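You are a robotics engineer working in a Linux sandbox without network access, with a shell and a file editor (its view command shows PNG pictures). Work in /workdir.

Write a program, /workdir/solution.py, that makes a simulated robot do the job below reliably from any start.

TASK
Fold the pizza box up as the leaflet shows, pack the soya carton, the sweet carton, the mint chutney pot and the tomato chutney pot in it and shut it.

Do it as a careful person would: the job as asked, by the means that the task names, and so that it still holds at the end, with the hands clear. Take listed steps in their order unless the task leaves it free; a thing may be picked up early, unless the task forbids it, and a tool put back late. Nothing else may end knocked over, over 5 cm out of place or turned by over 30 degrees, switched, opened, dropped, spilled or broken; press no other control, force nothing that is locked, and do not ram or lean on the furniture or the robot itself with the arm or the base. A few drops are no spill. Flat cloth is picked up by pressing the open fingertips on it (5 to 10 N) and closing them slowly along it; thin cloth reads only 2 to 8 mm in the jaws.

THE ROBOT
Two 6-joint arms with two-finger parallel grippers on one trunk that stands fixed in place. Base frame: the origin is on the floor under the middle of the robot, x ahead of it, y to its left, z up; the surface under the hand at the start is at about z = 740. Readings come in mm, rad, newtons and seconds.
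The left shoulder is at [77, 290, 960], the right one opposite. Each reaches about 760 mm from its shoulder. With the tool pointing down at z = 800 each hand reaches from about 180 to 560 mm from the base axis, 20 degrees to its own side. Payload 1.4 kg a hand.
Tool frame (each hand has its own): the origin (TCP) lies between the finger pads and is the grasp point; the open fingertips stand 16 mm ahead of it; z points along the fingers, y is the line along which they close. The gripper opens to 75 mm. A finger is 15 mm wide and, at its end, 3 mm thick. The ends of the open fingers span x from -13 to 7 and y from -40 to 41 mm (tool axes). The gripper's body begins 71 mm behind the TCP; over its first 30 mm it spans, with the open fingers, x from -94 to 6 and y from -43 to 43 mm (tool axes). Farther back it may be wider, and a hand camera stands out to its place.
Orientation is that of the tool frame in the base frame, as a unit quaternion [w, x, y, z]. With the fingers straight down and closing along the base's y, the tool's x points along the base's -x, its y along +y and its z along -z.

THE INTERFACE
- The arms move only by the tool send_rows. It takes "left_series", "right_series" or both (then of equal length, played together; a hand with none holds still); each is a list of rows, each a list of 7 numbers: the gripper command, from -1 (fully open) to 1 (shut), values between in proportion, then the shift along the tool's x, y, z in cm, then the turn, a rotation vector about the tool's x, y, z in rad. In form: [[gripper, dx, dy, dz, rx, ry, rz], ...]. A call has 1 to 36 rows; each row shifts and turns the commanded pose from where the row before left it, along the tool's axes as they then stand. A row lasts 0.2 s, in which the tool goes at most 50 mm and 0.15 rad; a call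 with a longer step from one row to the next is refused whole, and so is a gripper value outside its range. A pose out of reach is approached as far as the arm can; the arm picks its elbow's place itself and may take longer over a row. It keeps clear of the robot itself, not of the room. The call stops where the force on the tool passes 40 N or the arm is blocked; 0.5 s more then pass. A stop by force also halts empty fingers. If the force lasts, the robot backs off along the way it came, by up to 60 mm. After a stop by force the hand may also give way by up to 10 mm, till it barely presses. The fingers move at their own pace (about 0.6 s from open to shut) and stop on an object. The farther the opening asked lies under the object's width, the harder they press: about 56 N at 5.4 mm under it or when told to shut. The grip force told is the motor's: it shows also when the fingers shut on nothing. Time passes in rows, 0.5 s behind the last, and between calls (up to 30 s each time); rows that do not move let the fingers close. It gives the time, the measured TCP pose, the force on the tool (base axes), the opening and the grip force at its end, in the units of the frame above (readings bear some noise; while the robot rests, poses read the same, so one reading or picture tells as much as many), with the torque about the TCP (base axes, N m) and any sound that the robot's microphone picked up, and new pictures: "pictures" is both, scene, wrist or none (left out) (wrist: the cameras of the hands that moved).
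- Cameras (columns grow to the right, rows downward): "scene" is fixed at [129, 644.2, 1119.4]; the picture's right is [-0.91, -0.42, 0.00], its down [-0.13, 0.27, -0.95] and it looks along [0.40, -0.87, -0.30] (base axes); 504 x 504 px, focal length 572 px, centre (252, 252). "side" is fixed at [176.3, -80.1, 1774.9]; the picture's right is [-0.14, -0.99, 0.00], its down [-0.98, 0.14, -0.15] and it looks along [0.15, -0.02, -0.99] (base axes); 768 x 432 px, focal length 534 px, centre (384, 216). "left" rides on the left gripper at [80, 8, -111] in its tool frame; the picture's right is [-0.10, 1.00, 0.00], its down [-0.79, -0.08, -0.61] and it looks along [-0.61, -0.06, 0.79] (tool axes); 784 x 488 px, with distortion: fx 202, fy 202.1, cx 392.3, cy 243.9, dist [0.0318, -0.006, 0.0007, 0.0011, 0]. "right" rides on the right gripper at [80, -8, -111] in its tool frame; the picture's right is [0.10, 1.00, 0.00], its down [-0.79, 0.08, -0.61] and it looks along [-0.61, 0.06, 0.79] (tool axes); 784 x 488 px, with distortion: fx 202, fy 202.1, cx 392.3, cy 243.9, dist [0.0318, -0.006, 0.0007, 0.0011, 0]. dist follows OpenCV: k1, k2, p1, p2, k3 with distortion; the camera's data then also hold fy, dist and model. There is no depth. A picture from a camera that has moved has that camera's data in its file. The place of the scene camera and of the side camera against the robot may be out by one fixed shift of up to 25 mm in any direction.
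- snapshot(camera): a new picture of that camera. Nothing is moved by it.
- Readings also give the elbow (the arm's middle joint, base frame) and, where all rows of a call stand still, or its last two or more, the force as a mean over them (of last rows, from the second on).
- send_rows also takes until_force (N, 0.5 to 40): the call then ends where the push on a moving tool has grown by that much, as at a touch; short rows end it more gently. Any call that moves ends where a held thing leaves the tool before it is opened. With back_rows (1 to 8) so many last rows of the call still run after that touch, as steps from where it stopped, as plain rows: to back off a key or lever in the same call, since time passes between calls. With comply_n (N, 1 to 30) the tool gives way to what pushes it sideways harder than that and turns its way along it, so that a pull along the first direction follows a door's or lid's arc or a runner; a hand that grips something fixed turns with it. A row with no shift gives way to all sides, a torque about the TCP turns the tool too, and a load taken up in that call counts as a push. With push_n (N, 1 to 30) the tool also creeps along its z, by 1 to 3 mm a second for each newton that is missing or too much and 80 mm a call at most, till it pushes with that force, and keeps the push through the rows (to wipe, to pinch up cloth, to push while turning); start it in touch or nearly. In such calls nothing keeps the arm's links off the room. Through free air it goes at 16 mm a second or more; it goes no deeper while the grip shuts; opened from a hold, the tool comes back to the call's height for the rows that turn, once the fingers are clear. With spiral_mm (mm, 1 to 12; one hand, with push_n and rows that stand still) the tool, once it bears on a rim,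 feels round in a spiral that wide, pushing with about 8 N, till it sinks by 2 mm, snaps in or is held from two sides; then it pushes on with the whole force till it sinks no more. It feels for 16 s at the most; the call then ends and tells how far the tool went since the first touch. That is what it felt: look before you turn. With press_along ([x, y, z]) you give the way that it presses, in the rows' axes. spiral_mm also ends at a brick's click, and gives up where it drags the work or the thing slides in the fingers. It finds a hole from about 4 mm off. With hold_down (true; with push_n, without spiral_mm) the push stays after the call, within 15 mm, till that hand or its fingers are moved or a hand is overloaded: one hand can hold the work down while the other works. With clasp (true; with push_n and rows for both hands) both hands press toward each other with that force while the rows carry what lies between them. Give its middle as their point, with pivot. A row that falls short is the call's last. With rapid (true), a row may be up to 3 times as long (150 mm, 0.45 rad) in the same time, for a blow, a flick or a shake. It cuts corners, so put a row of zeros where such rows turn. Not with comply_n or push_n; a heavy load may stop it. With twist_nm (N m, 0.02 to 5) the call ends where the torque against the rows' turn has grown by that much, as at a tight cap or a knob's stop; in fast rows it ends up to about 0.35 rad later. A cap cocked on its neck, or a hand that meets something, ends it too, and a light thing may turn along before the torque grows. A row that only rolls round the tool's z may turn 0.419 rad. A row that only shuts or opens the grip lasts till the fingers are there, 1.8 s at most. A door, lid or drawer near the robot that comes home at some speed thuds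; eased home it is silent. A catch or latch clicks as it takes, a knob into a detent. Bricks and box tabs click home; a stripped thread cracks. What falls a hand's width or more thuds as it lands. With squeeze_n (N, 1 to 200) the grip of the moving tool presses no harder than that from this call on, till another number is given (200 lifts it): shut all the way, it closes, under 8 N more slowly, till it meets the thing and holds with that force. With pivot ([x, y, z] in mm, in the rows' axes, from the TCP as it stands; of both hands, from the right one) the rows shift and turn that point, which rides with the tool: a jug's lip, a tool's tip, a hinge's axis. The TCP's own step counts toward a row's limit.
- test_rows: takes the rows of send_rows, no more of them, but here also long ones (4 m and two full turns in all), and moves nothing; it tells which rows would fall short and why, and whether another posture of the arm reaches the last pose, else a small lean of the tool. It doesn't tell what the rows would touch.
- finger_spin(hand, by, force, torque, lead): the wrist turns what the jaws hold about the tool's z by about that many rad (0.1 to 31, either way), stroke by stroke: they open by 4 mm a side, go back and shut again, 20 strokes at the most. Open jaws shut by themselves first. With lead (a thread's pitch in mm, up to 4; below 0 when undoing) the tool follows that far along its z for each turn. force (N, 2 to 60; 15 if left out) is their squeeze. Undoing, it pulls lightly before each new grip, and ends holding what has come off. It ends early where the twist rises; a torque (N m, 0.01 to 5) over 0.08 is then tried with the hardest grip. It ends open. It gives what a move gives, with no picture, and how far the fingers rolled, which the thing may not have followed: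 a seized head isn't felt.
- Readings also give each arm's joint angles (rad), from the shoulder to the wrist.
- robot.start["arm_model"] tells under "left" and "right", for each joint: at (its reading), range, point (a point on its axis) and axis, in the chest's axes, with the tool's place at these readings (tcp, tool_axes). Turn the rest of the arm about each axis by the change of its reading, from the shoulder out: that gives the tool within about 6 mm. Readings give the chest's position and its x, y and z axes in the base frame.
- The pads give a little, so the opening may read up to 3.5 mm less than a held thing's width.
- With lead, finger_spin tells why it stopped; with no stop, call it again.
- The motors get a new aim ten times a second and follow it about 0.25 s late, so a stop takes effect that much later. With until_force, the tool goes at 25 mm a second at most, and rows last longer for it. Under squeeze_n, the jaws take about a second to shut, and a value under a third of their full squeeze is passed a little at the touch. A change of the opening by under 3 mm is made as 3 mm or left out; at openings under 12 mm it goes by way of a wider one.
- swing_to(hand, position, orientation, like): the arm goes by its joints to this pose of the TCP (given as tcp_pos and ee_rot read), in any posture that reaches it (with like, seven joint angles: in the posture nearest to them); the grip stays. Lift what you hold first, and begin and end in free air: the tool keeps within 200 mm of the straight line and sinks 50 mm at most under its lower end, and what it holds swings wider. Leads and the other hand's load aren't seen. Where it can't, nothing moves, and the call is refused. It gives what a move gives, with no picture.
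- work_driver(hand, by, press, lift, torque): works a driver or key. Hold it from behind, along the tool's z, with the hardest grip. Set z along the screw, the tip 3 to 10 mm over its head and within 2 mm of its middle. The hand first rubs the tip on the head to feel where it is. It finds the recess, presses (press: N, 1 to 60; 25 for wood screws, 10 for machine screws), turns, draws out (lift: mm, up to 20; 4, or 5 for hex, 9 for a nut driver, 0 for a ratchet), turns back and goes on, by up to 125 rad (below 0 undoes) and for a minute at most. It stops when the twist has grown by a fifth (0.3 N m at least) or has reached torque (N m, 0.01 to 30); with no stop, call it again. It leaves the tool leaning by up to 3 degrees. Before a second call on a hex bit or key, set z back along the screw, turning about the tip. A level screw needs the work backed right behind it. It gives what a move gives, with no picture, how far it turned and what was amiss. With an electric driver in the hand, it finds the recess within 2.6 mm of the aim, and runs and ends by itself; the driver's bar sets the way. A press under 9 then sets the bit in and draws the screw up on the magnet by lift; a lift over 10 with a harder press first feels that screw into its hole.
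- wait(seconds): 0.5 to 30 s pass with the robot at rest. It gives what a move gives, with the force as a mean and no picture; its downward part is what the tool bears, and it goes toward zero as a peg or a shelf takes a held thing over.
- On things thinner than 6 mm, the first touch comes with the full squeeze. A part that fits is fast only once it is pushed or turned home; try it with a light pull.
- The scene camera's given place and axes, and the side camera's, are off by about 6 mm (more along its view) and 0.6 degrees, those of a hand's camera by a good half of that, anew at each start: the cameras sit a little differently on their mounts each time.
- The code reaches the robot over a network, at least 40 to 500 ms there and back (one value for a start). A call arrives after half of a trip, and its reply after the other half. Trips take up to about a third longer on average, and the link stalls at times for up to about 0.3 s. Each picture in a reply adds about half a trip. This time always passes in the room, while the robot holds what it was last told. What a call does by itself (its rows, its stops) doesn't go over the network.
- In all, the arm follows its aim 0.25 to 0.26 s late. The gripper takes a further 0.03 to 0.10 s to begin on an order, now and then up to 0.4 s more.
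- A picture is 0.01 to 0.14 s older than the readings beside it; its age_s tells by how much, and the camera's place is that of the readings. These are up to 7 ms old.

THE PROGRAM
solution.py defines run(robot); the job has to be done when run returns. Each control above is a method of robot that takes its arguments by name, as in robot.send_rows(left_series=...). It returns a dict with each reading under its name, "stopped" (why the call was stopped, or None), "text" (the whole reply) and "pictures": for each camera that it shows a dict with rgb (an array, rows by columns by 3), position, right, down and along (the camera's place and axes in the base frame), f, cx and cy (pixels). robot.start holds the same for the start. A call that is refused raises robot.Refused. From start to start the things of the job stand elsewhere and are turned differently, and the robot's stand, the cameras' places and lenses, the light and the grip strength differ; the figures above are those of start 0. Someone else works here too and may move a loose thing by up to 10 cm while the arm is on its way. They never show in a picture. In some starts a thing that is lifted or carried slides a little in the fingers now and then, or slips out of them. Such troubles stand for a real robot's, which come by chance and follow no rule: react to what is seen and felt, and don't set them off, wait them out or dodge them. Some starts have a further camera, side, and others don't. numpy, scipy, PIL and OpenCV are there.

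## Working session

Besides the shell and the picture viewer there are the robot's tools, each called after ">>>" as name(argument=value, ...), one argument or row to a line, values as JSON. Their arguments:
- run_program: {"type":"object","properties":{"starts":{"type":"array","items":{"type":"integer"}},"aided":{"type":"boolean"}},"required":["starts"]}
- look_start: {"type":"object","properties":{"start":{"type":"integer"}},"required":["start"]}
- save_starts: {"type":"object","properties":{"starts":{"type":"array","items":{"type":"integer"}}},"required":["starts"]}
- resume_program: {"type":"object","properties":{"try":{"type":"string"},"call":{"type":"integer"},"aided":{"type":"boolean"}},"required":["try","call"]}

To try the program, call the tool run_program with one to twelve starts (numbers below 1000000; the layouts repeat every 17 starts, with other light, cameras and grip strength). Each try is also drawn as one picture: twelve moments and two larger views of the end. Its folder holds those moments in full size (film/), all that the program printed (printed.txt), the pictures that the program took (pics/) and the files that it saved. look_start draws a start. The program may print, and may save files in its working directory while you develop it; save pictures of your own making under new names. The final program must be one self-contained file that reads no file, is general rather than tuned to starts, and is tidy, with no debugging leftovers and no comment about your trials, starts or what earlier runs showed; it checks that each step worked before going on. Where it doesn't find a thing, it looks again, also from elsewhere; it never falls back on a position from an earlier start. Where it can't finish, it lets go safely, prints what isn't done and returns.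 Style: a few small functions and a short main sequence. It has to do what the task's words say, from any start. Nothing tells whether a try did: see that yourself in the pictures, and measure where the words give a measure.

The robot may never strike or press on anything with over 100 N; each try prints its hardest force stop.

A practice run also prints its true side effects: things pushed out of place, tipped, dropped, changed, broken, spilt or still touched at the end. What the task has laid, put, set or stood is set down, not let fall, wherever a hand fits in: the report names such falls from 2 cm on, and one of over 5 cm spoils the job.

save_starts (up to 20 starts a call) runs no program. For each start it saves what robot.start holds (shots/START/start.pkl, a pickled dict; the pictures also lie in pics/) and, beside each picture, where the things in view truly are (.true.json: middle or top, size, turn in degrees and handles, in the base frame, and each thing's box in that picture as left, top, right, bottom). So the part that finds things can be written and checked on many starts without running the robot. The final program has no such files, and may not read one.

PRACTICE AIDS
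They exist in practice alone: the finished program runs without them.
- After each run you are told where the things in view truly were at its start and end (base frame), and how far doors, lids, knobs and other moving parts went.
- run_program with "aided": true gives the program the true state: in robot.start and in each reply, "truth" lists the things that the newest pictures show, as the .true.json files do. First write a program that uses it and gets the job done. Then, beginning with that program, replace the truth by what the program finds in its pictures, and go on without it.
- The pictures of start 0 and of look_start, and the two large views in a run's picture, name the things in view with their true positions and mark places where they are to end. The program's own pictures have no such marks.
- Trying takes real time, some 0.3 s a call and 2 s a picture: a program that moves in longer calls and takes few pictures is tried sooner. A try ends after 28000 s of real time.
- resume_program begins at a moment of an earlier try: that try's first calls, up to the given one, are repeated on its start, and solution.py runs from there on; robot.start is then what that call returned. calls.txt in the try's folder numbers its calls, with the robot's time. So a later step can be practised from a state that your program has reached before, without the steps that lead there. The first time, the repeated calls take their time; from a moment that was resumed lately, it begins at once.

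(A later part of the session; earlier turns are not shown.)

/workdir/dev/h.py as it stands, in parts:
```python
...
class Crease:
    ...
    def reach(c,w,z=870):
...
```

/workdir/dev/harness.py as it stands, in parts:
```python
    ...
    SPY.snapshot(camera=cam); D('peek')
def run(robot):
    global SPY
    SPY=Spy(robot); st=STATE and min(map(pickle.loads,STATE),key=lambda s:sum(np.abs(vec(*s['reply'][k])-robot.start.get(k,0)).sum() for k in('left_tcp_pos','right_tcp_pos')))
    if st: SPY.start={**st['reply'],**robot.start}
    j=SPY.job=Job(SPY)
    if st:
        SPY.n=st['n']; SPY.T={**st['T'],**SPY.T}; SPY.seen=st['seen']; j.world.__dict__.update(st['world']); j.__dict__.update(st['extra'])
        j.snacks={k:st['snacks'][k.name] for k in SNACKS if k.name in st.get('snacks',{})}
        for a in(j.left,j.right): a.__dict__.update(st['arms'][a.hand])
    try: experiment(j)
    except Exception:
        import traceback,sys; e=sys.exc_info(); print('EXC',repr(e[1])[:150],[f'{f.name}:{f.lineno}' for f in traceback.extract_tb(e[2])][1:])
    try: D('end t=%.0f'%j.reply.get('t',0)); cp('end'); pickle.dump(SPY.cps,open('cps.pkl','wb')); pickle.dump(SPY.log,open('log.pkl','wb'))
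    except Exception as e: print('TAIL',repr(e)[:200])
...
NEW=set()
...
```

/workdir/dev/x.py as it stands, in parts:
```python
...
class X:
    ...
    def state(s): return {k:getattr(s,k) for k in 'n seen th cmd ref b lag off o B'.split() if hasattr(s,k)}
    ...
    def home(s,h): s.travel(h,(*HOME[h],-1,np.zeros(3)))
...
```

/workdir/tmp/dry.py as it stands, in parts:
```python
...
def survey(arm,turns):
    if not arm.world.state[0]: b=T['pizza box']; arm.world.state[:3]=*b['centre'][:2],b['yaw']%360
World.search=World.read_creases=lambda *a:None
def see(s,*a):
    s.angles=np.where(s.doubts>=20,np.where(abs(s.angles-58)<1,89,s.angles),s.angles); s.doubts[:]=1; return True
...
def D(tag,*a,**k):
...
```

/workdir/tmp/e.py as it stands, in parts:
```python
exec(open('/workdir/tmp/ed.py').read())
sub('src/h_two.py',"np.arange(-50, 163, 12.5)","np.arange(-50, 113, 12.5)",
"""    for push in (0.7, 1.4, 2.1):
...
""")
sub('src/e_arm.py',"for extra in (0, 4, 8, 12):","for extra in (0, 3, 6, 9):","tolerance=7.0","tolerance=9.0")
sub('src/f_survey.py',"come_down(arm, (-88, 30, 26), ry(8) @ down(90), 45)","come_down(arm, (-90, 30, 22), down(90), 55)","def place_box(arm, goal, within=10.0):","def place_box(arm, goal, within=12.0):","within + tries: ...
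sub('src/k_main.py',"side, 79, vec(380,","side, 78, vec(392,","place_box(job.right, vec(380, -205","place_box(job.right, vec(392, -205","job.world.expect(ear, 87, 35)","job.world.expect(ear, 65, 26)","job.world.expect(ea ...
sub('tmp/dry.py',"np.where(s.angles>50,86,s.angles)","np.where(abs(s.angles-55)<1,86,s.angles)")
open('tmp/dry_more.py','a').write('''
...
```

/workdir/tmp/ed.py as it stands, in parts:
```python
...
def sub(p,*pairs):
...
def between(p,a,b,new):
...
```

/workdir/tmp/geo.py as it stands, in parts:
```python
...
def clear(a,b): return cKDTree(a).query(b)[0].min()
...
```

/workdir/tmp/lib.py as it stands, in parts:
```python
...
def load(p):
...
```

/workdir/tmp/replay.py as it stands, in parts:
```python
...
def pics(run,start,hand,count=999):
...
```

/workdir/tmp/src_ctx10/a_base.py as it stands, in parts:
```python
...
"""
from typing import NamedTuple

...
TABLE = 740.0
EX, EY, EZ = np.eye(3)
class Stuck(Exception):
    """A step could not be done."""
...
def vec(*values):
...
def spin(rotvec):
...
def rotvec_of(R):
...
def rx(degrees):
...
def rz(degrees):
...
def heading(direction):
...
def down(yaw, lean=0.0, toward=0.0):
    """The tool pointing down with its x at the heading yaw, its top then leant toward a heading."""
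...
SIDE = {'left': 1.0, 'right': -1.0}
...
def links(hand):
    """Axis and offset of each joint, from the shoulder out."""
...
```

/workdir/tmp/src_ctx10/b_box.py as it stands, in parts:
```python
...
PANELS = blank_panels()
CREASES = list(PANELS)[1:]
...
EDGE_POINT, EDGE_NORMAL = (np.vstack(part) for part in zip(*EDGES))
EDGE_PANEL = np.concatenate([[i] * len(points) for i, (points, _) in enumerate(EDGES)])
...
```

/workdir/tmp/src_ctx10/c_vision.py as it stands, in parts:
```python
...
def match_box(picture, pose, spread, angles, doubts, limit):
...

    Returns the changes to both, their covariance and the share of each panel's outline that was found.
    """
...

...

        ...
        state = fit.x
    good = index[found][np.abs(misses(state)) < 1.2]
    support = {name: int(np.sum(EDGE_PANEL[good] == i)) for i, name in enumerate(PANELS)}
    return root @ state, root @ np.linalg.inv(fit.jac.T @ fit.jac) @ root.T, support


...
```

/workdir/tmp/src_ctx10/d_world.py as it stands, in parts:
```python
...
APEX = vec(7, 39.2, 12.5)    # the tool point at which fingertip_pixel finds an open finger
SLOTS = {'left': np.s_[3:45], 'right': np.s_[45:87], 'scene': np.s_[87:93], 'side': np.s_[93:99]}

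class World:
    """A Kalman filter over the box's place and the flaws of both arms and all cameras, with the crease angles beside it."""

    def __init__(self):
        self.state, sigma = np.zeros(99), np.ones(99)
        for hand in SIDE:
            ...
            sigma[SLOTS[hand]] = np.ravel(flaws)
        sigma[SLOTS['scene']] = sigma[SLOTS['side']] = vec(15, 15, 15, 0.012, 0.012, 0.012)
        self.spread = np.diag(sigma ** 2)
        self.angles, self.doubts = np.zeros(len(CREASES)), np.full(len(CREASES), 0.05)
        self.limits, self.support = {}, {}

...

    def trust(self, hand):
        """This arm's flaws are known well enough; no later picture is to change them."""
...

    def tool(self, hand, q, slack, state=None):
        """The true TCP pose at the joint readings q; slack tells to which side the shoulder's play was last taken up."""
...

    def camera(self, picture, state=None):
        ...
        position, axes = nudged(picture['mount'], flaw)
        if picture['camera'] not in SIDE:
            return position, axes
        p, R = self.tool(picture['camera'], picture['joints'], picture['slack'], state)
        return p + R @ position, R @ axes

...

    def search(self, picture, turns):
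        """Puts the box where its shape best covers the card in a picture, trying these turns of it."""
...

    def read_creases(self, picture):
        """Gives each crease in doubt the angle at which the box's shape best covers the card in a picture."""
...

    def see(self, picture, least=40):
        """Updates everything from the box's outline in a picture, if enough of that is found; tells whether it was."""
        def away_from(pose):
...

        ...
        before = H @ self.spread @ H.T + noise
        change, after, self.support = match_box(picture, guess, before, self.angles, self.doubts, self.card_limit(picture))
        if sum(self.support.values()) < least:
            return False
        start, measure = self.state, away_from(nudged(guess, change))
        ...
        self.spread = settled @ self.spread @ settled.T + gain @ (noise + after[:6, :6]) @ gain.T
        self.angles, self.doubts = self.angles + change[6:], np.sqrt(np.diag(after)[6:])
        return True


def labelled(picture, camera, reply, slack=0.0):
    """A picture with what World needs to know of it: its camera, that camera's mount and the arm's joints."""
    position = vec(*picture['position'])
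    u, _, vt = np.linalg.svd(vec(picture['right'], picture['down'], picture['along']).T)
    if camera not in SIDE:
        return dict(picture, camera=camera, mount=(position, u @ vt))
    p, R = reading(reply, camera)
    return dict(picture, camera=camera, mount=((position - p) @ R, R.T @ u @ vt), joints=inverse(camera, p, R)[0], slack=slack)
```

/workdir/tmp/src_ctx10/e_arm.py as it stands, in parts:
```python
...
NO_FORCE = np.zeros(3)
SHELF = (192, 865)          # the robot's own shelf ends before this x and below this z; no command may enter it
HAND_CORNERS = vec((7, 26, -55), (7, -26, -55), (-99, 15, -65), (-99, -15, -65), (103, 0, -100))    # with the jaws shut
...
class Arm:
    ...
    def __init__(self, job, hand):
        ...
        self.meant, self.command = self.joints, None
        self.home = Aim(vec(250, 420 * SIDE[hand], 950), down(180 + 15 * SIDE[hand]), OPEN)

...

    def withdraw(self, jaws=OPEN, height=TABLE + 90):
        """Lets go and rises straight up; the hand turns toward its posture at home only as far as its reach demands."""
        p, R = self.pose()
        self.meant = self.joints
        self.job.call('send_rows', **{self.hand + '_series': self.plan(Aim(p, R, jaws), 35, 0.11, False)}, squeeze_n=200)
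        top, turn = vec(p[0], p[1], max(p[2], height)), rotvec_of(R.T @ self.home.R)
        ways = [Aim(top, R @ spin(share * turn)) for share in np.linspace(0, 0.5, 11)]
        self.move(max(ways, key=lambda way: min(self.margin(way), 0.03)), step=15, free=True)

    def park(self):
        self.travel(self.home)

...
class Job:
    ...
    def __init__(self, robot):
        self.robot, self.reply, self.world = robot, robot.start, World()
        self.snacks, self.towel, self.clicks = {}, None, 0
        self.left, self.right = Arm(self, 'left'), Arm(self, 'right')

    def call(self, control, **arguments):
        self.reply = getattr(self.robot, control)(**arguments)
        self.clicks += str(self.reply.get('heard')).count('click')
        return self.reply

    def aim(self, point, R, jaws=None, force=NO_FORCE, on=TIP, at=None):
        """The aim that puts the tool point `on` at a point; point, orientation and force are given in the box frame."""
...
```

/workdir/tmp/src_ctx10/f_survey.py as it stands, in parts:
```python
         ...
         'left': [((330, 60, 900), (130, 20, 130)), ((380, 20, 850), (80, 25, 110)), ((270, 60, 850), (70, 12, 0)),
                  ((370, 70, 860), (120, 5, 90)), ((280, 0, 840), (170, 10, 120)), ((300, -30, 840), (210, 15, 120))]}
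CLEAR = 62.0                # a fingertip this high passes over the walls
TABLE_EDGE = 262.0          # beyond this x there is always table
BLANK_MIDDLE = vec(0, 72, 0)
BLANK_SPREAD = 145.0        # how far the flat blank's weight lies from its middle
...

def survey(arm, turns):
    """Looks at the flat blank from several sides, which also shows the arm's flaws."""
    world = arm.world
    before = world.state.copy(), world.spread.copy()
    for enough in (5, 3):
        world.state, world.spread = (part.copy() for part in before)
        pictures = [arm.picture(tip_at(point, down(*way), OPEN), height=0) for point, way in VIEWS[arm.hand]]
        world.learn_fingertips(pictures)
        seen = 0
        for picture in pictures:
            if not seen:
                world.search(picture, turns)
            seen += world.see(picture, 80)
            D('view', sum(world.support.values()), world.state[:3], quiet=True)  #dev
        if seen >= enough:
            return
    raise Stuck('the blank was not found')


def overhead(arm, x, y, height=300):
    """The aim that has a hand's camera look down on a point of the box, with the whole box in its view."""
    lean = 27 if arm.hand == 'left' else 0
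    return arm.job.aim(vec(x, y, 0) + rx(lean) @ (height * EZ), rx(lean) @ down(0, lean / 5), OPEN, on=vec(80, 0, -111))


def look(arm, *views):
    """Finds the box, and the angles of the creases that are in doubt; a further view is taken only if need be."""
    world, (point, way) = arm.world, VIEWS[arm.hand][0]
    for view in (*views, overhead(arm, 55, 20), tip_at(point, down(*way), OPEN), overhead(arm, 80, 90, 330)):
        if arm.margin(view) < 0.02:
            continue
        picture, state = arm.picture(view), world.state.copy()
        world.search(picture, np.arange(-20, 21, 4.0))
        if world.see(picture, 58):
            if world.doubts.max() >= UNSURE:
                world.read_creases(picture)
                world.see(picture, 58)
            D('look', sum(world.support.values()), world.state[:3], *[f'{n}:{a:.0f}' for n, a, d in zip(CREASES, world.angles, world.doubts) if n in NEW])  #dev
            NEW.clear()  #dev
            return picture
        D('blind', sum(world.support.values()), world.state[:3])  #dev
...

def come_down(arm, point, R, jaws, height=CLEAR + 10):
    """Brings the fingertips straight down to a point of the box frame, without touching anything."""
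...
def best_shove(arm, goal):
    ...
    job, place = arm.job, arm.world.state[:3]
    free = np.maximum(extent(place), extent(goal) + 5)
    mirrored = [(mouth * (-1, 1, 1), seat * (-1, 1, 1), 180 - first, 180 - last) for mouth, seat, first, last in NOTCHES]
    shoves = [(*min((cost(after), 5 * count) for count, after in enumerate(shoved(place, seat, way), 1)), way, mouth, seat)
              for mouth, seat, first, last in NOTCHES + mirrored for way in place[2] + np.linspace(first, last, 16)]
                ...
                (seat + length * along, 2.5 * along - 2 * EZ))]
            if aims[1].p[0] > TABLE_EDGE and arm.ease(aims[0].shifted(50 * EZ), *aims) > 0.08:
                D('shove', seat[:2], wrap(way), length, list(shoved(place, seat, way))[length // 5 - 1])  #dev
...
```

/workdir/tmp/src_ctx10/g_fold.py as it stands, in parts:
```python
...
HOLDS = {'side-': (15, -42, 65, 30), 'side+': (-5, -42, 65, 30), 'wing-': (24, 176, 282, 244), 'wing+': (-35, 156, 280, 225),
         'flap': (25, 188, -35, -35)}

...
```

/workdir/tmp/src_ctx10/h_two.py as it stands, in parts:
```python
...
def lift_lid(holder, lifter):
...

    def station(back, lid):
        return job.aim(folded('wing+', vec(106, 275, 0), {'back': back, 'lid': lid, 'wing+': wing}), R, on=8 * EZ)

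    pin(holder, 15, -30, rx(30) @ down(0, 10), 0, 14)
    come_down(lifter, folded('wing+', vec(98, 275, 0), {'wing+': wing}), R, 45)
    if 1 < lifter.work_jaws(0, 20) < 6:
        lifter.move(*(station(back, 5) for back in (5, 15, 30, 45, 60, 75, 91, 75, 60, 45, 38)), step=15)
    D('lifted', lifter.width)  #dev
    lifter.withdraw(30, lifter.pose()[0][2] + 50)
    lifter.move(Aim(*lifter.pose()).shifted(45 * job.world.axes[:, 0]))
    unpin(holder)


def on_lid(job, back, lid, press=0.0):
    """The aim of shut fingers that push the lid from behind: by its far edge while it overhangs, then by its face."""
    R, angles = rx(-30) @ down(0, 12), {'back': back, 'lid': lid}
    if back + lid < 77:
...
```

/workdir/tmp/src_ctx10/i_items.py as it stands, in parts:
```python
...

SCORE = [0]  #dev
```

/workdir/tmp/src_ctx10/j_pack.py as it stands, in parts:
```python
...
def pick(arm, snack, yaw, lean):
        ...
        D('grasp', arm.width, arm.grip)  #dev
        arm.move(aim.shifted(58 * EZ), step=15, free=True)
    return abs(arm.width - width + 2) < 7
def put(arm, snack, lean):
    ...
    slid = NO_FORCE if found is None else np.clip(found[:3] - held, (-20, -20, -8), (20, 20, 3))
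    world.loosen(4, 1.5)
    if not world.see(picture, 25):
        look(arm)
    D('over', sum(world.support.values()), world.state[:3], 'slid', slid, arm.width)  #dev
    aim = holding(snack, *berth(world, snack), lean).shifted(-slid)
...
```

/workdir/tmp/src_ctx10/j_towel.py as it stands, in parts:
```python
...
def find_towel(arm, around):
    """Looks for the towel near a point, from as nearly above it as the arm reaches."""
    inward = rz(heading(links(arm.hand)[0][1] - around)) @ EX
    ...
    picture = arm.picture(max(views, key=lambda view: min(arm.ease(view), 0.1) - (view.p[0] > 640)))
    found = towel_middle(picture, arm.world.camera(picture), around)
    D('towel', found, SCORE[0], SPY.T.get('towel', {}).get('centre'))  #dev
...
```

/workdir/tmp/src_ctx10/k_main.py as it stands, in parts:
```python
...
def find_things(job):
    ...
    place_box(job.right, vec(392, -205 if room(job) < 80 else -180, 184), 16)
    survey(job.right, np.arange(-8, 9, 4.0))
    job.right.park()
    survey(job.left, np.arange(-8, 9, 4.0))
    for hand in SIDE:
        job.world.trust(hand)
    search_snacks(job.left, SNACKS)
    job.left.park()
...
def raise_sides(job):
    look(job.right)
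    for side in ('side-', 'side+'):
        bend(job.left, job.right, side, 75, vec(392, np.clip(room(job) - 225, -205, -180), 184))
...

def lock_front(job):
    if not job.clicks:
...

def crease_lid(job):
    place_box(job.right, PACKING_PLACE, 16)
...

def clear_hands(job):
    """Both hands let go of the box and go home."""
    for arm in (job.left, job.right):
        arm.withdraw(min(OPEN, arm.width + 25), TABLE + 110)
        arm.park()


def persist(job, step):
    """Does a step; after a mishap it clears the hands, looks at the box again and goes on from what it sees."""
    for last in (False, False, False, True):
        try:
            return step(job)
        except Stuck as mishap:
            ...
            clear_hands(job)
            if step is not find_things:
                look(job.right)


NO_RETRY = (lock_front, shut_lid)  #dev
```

View /workdir/tmp/a.png

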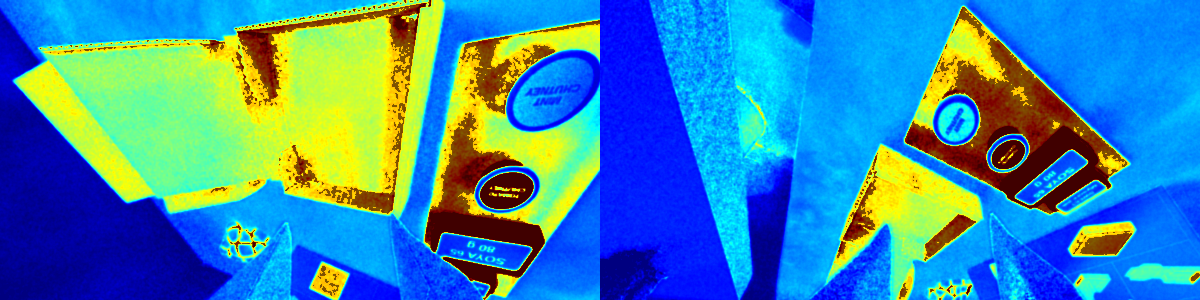

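```bash
cd /workdir && cat > tmp/e1.py <<'E'
exec(open('/workdir/tmp/ed.py').read())
sub('src/a_base.py','from typing import NamedTuple','from copy import deepcopy\nfrom typing import NamedTuple')
sub('src/c_vision.py','''    good = index[found][np.abs(misses(state)) < 1.2]
    support = {name: int(np.sum(EDGE_PANEL[good] == i)) for i, name in enumerate(PANELS)}
    return root @ state, root @ np.linalg.inv(fit.jac.T @ fit.jac) @ root.T, support
''','''    return root @ state, root @ np.linalg.inv(fit.jac.T @ fit.jac) @ root.T, int(np.sum(np.abs(misses(state)) < 1.2))
''',"their covariance and the share of each panel's outline that was found","their covariance and how many points of the outline were found")
p='src/d_world.py'
sub(p,'self.limits, self.support = {}, {}','self.limits = {}')
between(p,'    def trust(self, hand):','    def tool(self','''    def join_arms(self, places):
        """Shifts and turns the arms' bases so that the places where each found the box become one; their flaws are then final."""
        def base_flaw(hand, place):
            base, old, turn = links(hand)[0][1], self.state[SLOTS[hand]][:6], rz(place[2] - places[hand][2])
            return np.r_[vec(*place[:2], 0) + turn @ (base + old[:3] - vec(*places[hand][:2], 0)) - base, rotvec_of(turn @ spin(old[3:]))]

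        self.state[:3] = least_squares(lambda place: np.ravel([base_flaw(hand, place) / (6, 6, 6, 1, 1, 0.045) for hand in SIDE]),
                                       self.state[:3]).x
        for hand in SIDE:
            self.state[SLOTS[hand]][:6] = base_flaw(hand, self.state[:3])
        self.spread[3:], self.spread[:, 3:] = 0, 0

''')
between(p,'    def search(self','    def read_creases','''    def search(self, picture, turns, reach=np.inf):
        """Puts the box where its shape best covers the card in a picture, trying these turns of it and shifts up to reach."""
        grid, patch = table_grid(-240, 1040, -880, 680, 4, TABLE), table_grid(-400, 400, -400, 400, 4, 0)
        sight = grid - self.camera(picture)[0]
        votes = self.votes(picture, grid) * (sight[..., 2] ** 2 / np.sum(sight ** 2, 2)).astype(np.float32)
        eye, places, best = self.camera_at_box(picture, self.state)[0], grid[100:-99, 100:-99, :2], (-np.inf,)
        near = (np.linalg.norm(places - self.state[:2], axis=2) < reach).astype(np.uint8)
        shape = hits_box(self.angles, eye, patch.reshape(-1, 3)).reshape(patch.shape[:2]).astype(np.float32)
        shape = 1.5 * shape - 0.5 * cv2.dilate(shape, np.ones((11, 11)))
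        for yaw in self.state[2] + turns:
            turned = cv2.warpAffine(shape, cv2.getRotationMatrix2D((100, 100), -yaw, 1), shape.shape)
            _, score, _, (column, row) = cv2.minMaxLoc(cv2.matchTemplate(votes, turned, cv2.TM_CCORR), near)
            best = max(best, (score, *places[row, column], yaw))
        self.state[:3] = best[1:]
        self.loosen(25, 6)

''')
sub(p,'''    def see(self, picture, least=40):
        """Updates everything from the box's outline in a picture, if enough of that is found; tells whether it was."""''','''    def see(self, picture, least):
        """Updates everything from the box's outline in a picture; gives the count of its points found, or 0 if they are too few."""''',
'change, after, self.support = match_box','change, after, support = match_box','''        if sum(self.support.values()) < least:
            return False''','''        if support < least:
            return 0''','''np.sqrt(np.diag(after)[6:])
        return True
''','''np.sqrt(np.diag(after)[6:])
        return support

    def locate(self, picture, least):
        """Finds the box again, where it was or where its shape suggests, and then the creases in doubt; tells whether it did."""
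        stayed, moved = deepcopy(self), deepcopy(self)
        stayed.loosen(12, 4)
        moved.search(picture, np.arange(-24, 25, 4.0), 150)
        here, there = stayed.see(picture, least), moved.see(picture, least)
        SCORE[:] = here, there  #dev
        if here or there:
            vars(self).update(vars(stayed if here > 0.9 * there else moved))
            if self.doubts.max() >= UNSURE:
                self.read_creases(picture)
                self.see(picture, least)
        return bool(here or there)
''',
"SLOTS = {'left': np.s_[3:45], 'right': np.s_[45:87], 'scene': np.s_[87:93], 'side': np.s_[93:99]}","SLOTS = {'left': np.s_[3:45], 'right': np.s_[45:87]}",
"np.zeros(99), np.ones(99)","np.zeros(87), np.ones(87)","        sigma[SLOTS['scene']] = sigma[SLOTS['side']] = vec(15, 15, 15, 0.012, 0.012, 0.012)\n","",
"""        if picture['camera'] not in SIDE:
            return position, axes
""","","""    if camera not in SIDE:
        return dict(picture, camera=camera, mount=(position, u @ vt))
""","","both arms and all cameras","both arms and their cameras")
p='src/f_survey.py'
between(p,'def survey(arm','def come_down','''def survey(arm, turns):
    """Looks at the flat blank from several sides, which also shows the arm's flaws, and tells where this arm finds it."""
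    world = arm.world
    before = world.state.copy(), world.spread.copy()
    for enough in (5, 3):
        world.state, world.spread = (part.copy() for part in before)
        pictures = [arm.picture(tip_at(point, down(*way), OPEN), height=0) for point, way in VIEWS[arm.hand]]
        world.learn_fingertips(pictures)
        seen = 0
        for picture in pictures:
            if not seen:
                world.search(picture, turns)
            seen += world.see(picture, 80) > 0
        D('survey', seen, world.state[:3])  #dev
        if seen >= enough:
            return world.state[:3].copy()
    raise Stuck('the blank was not found')


def overhead(arm, x, y, height=340, yaw=0):
    """The aim that has a hand's camera look down on a point of the box."""
    lean = 27 if arm.hand == 'left' else 0
    return arm.job.aim(vec(x, y, 0) + rx(lean) @ (height * EZ), rx(lean) @ down(yaw, lean / 5), on=CAMERA)


def look(arm, *views, jaws=OPEN):
    """Finds the box, and the angles of the creases that are in doubt; a further view is taken only if need be."""
    world, (point, way) = arm.world, VIEWS[arm.hand][0]
    whole = overhead(arm, 85, 20, 310) if arm.hand == 'left' else overhead(arm, 65, 20)
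    for view in (*views, whole, overhead(arm, 70, 20, 290), tip_at(point, down(*way))):
        if arm.margin(view) > 0.02:
            picture = arm.picture(view._replace(jaws=jaws))
            if world.locate(picture, 58):
                D('look', '%d/%d' % tuple(SCORE), world.state[:3], *[f'{n}:{a:.0f}' for n, a, d in zip(CREASES, world.angles, world.doubts) if n in NEW])  #dev
                NEW.clear()  #dev
                return picture
            D('blind')  #dev
    raise Stuck('the box is out of sight')


''')
sub(p,"CLEAR = 62.0 ","CAMERA = vec(80, 0, -111)   # in the tool frame\nCLEAR = 62.0 ",
"if aims[1].p[0] > TABLE_EDGE and","if aims[1].p[0] > edge and",
"    free = np.maximum(extent(place), extent(goal) + 5)\n","    free = np.maximum(extent(place), extent(goal) + 5)\n    edge = job.table_edge = min(job.table_edge, (EDGE_POINT @ rz(-place[2]))[:, 0].min() + place[0] + 25)\n",
"TABLE_EDGE = 262.0          # beyond this x there is always table\n","",
"((300, -30, 840), (210, 15, 120))]}","((300, -30, 840), (210, 15, 120)),\n                  ((440, -100, 815), (95, 35, 95)), ((330, -110, 810), (95, 35, 95)), ((330, -80, 810), (185, 8, 150))]}")
p='src/e_arm.py'
between(p,'    def withdraw(self','    def park','''    def withdraw(self, jaws=OPEN, height=TABLE + 90):
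        """Lets go and rises along the fingers; the hand turns toward its posture at home only as far as its reach demands."""
        p, R = self.pose()
        self.meant = self.joints
        self.job.call('send_rows', **{self.hand + '_series': self.plan(Aim(p, R, jaws), 35, 0.11, False)}, squeeze_n=200)
        rise, turn = max(0, height - p[2]), rotvec_of(R.T @ self.home.R)
        ways = [Aim(p + rise * way, R @ spin(share * turn), jaws) for share in np.linspace(0, 0.5, 11) for way in (R[:, 2] / R[2, 2], EZ)]
        self.move(max(ways, key=lambda way: min(self.ease(way), 0.03)), step=15, free=True)

''')
sub(p,'420 * SIDE[hand], 950)','420 * SIDE[hand], 985)',"self.snacks, self.towel, self.clicks = {}, None, 0","self.snacks, self.towel, self.clicks, self.table_edge = {}, None, 0, TABLE_EDGE",
"SHELF = (192","TABLE_EDGE = 262.0          # beyond this x there is always table\nSHELF = (192")
sub('src/g_fold.py',"(25, 188, -35, -35)","(25, 188, -24, -24)")
p='src/h_two.py'
between(p,"    def station(back, lid):","def on_lid",'''    def station(back, lid):
        return job.aim(folded('wing+', vec(110, 262, 0), {'back': back, 'lid': lid, 'wing+': wing}), rx(0.46 * back) @ R, on=vec(-7, 0, 4))

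    pin(holder, 15, -18, rx(28) @ down(0, 10), 0, 18)
    come_down(lifter, folded('wing+', vec(98, 269, 0), {'wing+': wing}), R, 45)
    if 1 < lifter.work_jaws(0, 20) < 6:
        lifter.move(*(station(back, 5) for back in (5, 15, 30, 45, 60, 75, 91)), step=15)
        D('up')  #dev
        lifter.move(*(station(back, -3) for back in (80, 65, 50, 44)), step=15)
    D('lifted', lifter.width)  #dev
    lifter.withdraw(30, lifter.pose()[0][2] + 60)
    lifter.move(Aim(*lifter.pose()).shifted(45 * job.world.axes[:, 0]))
    unpin(holder)


''')
sub('src/i_items.py','SCORE = [0]  #dev','SCORE = [0, 0]  #dev')
sub('src/j_pack.py',"arm.move(aim.shifted(58 * EZ), step=15, free=True)","arm.move(aim.shifted(58 * EZ)._replace(jaws=None), step=15, free=True)",
'''    world.loosen(4, 1.5)
    if not world.see(picture, 25):
        look(arm)
    D('over', sum(world.support.values()), world''','''    if not world.locate(picture, 25):
        look(arm, jaws=None)
    D('over', SCORE, world''')
p='src/j_towel.py'
between(p,'''    """Looks for the towel near''',"    found = towel_middle",'''    """Looks out toward a point for the towel."""
    shoulder = links(arm.hand)[0][1]
    picture = arm.picture(reaching(arm, shoulder + rz(heading(around - shoulder)) @ vec(545, 0, -60), 32, OPEN))
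''')
p='src/k_main.py'
sub(p,'''    survey(job.right, np.arange(-8, 9, 4.0))
    job.right.park()
    survey(job.left, np.arange(-8, 9, 4.0))
    for hand in SIDE:
        job.world.trust(hand)
''','''    places = {'right': survey(job.right, np.arange(-8, 9, 4.0))}
    job.right.park()
    places['left'] = survey(job.left, np.arange(-8, 9, 4.0))
    job.world.join_arms(places)
    D('joined', job.world.state[:3])  #dev
''','''        look(job.right)
        if min(map''','''        look(job.right, overhead(job.right, 0, 40 * end, 230, -90 * end))
        if min(map''','''            if step is not find_things:
                look(job.right)
''','''            if step is not find_things:
                arm = job.left if job.world.angle('back') > 10 else job.right
                look(arm)
                arm.park()
''')
sub('tmp/dry.py',"b['yaw']%360\nWorld","b['yaw']%360\n    return arm.world.state[:3].copy()\nWorld")
E
python3 tmp/e1.py && cat tmp/dry_more.py && python3 tmp/dry.py 13 2 10 && cat > tmp/cal2.py <<'E'
exec(open('/workdir/tmp/replay.py').read())
for st in (10,7,2,15,25,31):
    R=[p for p in pics(82,st,'right',30) if 'survey' in p['fn'] or '<listcomp>' in p['fn']]; L=[p for p in pics(82,st,'left',14) if 'survey' in p['fn'] or '<listcomp>' in p['fn']]
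    if len(R)!=12: continue
    W=World(); W.learn_fingertips(R[:6]); W.search(R[0],np.arange(96,265,6.)); s=[W.see(p,80) for p in R[:6]]; W.search(R[6],np.arange(-48,49,4.)); s+=[W.see(p,80) for p in R[6:12]]; P={'right':W.state[:3].copy()}
    W.learn_fingertips(L); W.search(L[0],np.arange(-8,9,4.)); s+=[W.see(p,80) for p in L]; P['left']=W.state[:3].copy(); W.join_arms(P)
    T=pickle.loads(pickle.load(open(f'runs/082_start{st}/cps.pkl','rb'))['s0'][1])['T']['pizza box']
    a=W.state[:3].copy(); W.locate(R[7],58); b=W.state[:3].copy(); W.locate(L[1],58)
    print(st,min(s),*P.values(),a,b-a,W.state[:3]-a,T['centre'][:2],T['yaw']%360)
E
python3 tmp/cal2.py
```

```text
exec(open('dev/coll.py').read())
NEAR={}
def check_hands(arm,q):
    o=arm.job.left if arm.hand=='right' else arm.job.right; a,b=arm.pose(q),o.pose(o.meant); f=sys._getframe(); fr={}
    while f: fr[f.f_code.co_name]=f; f=f.f_back
    key=(fr['bend'].f_locals['crease'] if 'bend' in fr else '')+' '+[n for n in fr if n not in('check_hands','plan','<listcomp>','move','follow','settle','bear_down')][0]
    d,m=NEAR.get(key,(99,9)); m=min(m,inverse(arm.hand,*arm.command)[1])
    if np.linalg.norm(a[0]-b[0])<330: d=min(d,cKDTree(cloud(o.hand,*b,1-o.jaws/37.5)).query(cloud(arm.hand,*a,1-arm.jaws/37.5),distance_upper_bound=60)[0].min())
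    NEAR[key]=d,m
import atexit; atexit.register(lambda:print(' | '.join('%s %.0f %.2f'%(k,*v) for k,v in NEAR.items() if v[0]<25 or v[1]<0.06)))
_ch=check_hands; BODY=np.array([(x,y,z) for x in np.linspace(-94,6,14) for y in np.linspace(-44,44,12) for z in (-71,-86,-101)]+[(88,0,-118)]); WALL={}
def check_hands(arm,q):
    _ch(arm,q); W=arm.world; p,R=arm.pose(q); P=(p+BODY@R.T-W.origin)@W.axes; P[-1,2]-=15
    if P[:,2].min()<75:
        f=sys._getframe(); fr={}
        while f: fr[f.f_code.co_name]=f; f=f.f_back
        key=(fr['bend'].f_locals['crease'] if 'bend' in fr else '')+' '+arm.hand[0]+[n for n in fr if n not in('check_hands','plan','<listcomp>','move','follow','settle','bear_down','come_down','travel')][0]
        E=edge_places(W.angles,np.arange(len(EDGE_POINT)),np.zeros(len(EDGE_POINT))); WALL[key]=min(WALL.get(key,99),cKDTree(E).query(P)[0].min(),P[:,2].min())
atexit.register(lambda:print('WALL',' | '.join('%s %.0f'%kv for kv in WALL.items() if kv[1]<18)))

_sg=shelf_gap; CL={}
def shelf_gap(*a):
    g=_sg(*a); f=sys._getframe(1); fr={}
    if f.f_code.co_name=='rows_to' and g<-1:
        while f: fr[f.f_code.co_name]=f; f=f.f_back
        key=(fr['bend'].f_locals['crease'] if 'bend' in fr else '')+' '+[n for n in fr if n not in('rows_to','plan','<listcomp>','move','follow','settle','bear_down','come_down','travel')][0]; CL[key]=min(CL.get(key,0),round(g))
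    return g
atexit.register(lambda:print('CLAMP',CL))
6 16 | 8 20 | 62 125 | 127 281 | 158 338 | 194 401 | 274 557 | 290 597 | 338 692 | 354 730 | 13
24 64 | 40 102 | 94 207 | 159 363 | 190 420 | 226 483 | 306 639 | 322 679 | 370 778 | 386 815 | 2
12 28 | 28 65 | 82 171 | 147 327 | 178 386 | 221 462 | 301 618 | 317 658 | 365 748 | 381 785 | 10
CLAMP {'side- pin': -9, 'side+ lift_edge': -12, ' pull_box': -5, ' pin': -16, ' unpin': -10, ' pick': -9}
WALL side+ lpin 15 | side+ lunpin 16 |  lpress_tabs 1 | wing- lpin 10 | wing- lunpin 11 | wing+ lpin 14 | wing+ lunpin 15 | flap lpin 14 | flap lunpin 15 |  lpin 6 |  lunpin 7
 travel 99 0.06 | side- lift_edge 23 0.45 | side+ lift_edge 24 0.43 |  sweep_ear 22 0.17 |  lift_front 15 0.25 | wing- lift_edge 15 0.54 | wing+ lift_edge 13 0.58 |  lift_lid 7 0.06
10 84 [ 391.9 -202.1  185.2] [ 423.8 -198.3  184. ] [ 399.4 -219.8  181.4] [ 1.2 -0.2  0. ] [ 1.5  0.1 -0. ] [409.0, -206.0] 184.0
7 111 [ 394.3 -217.8  182.4] [ 401.8 -216.2  182. ] [ 396.8 -221.5  181.5] [ 0.9 -0.9  0.1] [2.4 0.7 0.1] [395.0, -216.0] 183.0
15 120 [ 368.  -184.3  186.8] [ 385.4 -175.6  187.4] [ 370.  -187.1  185.9] [ 0.6 -0.1  0. ] [1.9 0.  0. ] [389.0, -180.0] 188.0
25 88 [ 383.9 -172.2  189.6] [ 385.5 -160.9  190.9] [ 381.8 -164.2  190.7] [0.1 0.4 0.1] [2.3 1.1 0.1] [391.0, -163.0] 192.0
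31 102 [ 386.9 -163.5  185.9] [ 400.2 -159.9  187.1] [ 387.8 -165.9  185.8] [ 0.6 -0.3  0.1] [1.9 0.6 0.1] [402.0, -160.0] 187.0
```

```bash
cd /workdir && cp src/h_two.py tmp/h_keep.py && for v in "15,-22,26,10,0.40" "-10,-22,26,10,0.40" "-10,-22,28,14,0.40" "-10,-22,28,14,0.44" "-25,-22,28,20,0.44"; do IFS=, read x y l t k <<< "$v"; sed -e "s/pin(holder, 15, -18, rx(28) @ down(0, 10), 0, 18)/pin(holder, $x, $y, rx($l) @ down(0, $t), 0, 16)/; s/0.46 \* back/$k * back/" tmp/h_keep.py > src/h_two.py; echo $v $(python3 tmp/dry.py 13 | grep -oE "\| +lpin [0-9]+|lift_lid [0-9]+ [0-9.]+|' pin': -[0-9]+"); done; cp tmp/h_keep.py src/h_two.py
```

```text
15,-22,26,10,0.40 ' pin': -10 | lpin 9 lift_lid 8 0.13
-10,-22,26,10,0.40 | lpin 9
-10,-22,28,14,0.40 | lpin 5 lift_lid 19 0.13
-10,-22,28,14,0.44 | lpin 5 lift_lid 16 0.08
-25,-22,28,20,0.44 | lpin 3 lift_lid 13 0.08
```

```bash
cd /workdir && cat > tmp/e1.py <<'E'
exec(open('/workdir/tmp/ed.py').read())
sub('src/h_two.py',"pin(holder, 15, -18, rx(28) @ down(0, 10), 0, 18)","pin(holder, -10, -22, rx(26) @ down(0, 10), 0, 16)","0.46 * back","0.43 * back")
p='src/k_main.py'
between(p,'def lock_front','def crease_lid','''def double_front(job):
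    place_box(job.right, ROLLING_PLACE)
    hold = pinch_side(job.right, 1, -1, 91)
    job.right.move(hold._replace(force=-20 * EZ))
    for crease, angle in (('front', 50), ('top', 35), ('inner', 25)):
        job.world.expect(crease, angle, 15)
    roll_front(job.left)
    if not pinch_roll(job.left):
        raise Stuck('the front wall does not roll over')
    for crease in ('front', 'top', 'inner', 'front ear+', 'front ear-', 'side+', 'side-'):
        job.world.expect(crease, 89.6, 0.5)
    job.right.follow(hold)
    job.right.withdraw(45, TABLE + 100)
    job.right.park()


def lock_front(job):
    if job.world.angle('front') < 75:
        double_front(job)
    elif not job.clicks:
        come_down(job.left, (60, -88.2, 25), down(0, 5), 45)
        if not pinch_roll(job.left):
            raise Stuck('the front wall is not in the jaws')
    if not job.clicks:
        pull_box(job.left, PACKING_PLACE + 3 * EZ)
        press_tabs(job.left)
        job.left.park()
    if not job.clicks:
        raise Stuck('the tabs do not click home')
    look(job.right)


''')
sub(p,'''

NO_RETRY = (lock_front, shut_lid)  #dev''','''

def run(robot):
    job = Job(robot)
    for done, (_, step) in enumerate(STEPS):
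        try:
            persist(job, step)
        except Stuck as mishap:
            print(f'Stopped, because {mishap}. Not done: ' + '; '.join(what for what, _ in STEPS[done:]) + '.')
            break
    clear_hands(job)
NO_RETRY = ()  #dev
''')
between(p,'def clear_hands','def persist','''def clear_hands(job):
    """Both hands let go of the box and go home; one that is stopped on its way tries again after the other."""
    for arm in (job.left, job.right) * 2:
        if np.linalg.norm(arm.pose()[0] - arm.home.p) > 30:
            try:
                arm.withdraw(min(OPEN, arm.width + 25), TABLE + 110)
                arm.park()
            except Stuck as mishap:
                print(f'On its way home, {mishap}.')


''')
sub('src/e_arm.py','''        self.reply = getattr(self.robot, control)(**arguments)
''','''        try:
            self.reply = getattr(self.robot, control)(**arguments)
        except self.robot.Refused as refusal:
            raise Stuck(f'the robot refused a move: {refusal}') from refusal
''')
E
python3 tmp/e1.py && python3 tmp/dry.py 1 3 5 16 && ./mk all
```

```text
12 30 | 28 67 | 82 172 | 147 328 | 178 386 | 214 449 | 294 604 | 310 644 | 358 738 | 374 775 | 1
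12 28 | 28 63 | 82 169 | 147 325 | 178 382 | 214 445 | 294 601 | 310 641 | 358 732 | 374 769 | 3
18 46 | 34 83 | 88 189 | 153 345 | 184 402 | 220 465 | 300 621 | 316 661 | 364 755 | 380 793 | 5
12 33 | 28 71 | 82 176 | 147 332 | 178 390 | 214 453 | 294 608 | 310 648 | 358 742 | 374 779 | 16
CLAMP {'side+ lift_edge': -20, ' pull_box': -5, 'side- pin': -4}
WALL  lpin 9 |  lunpin 10 | side+ lpin 15 | side+ lunpin 16 |  lpress_tabs 4 | wing- lpin 10 | wing- lunpin 11 | wing+ lpin 14 | wing+ lunpin 15 | flap lpin 14 | flap lunpin 15
 travel 99 0.06 | side- lift_edge 23 0.44 | side+ lift_edge 24 0.43 |  sweep_ear 22 0.29 |  lift_front 15 0.48 | wing- lift_edge 15 0.54 | wing+ lift_edge 13 0.58
```

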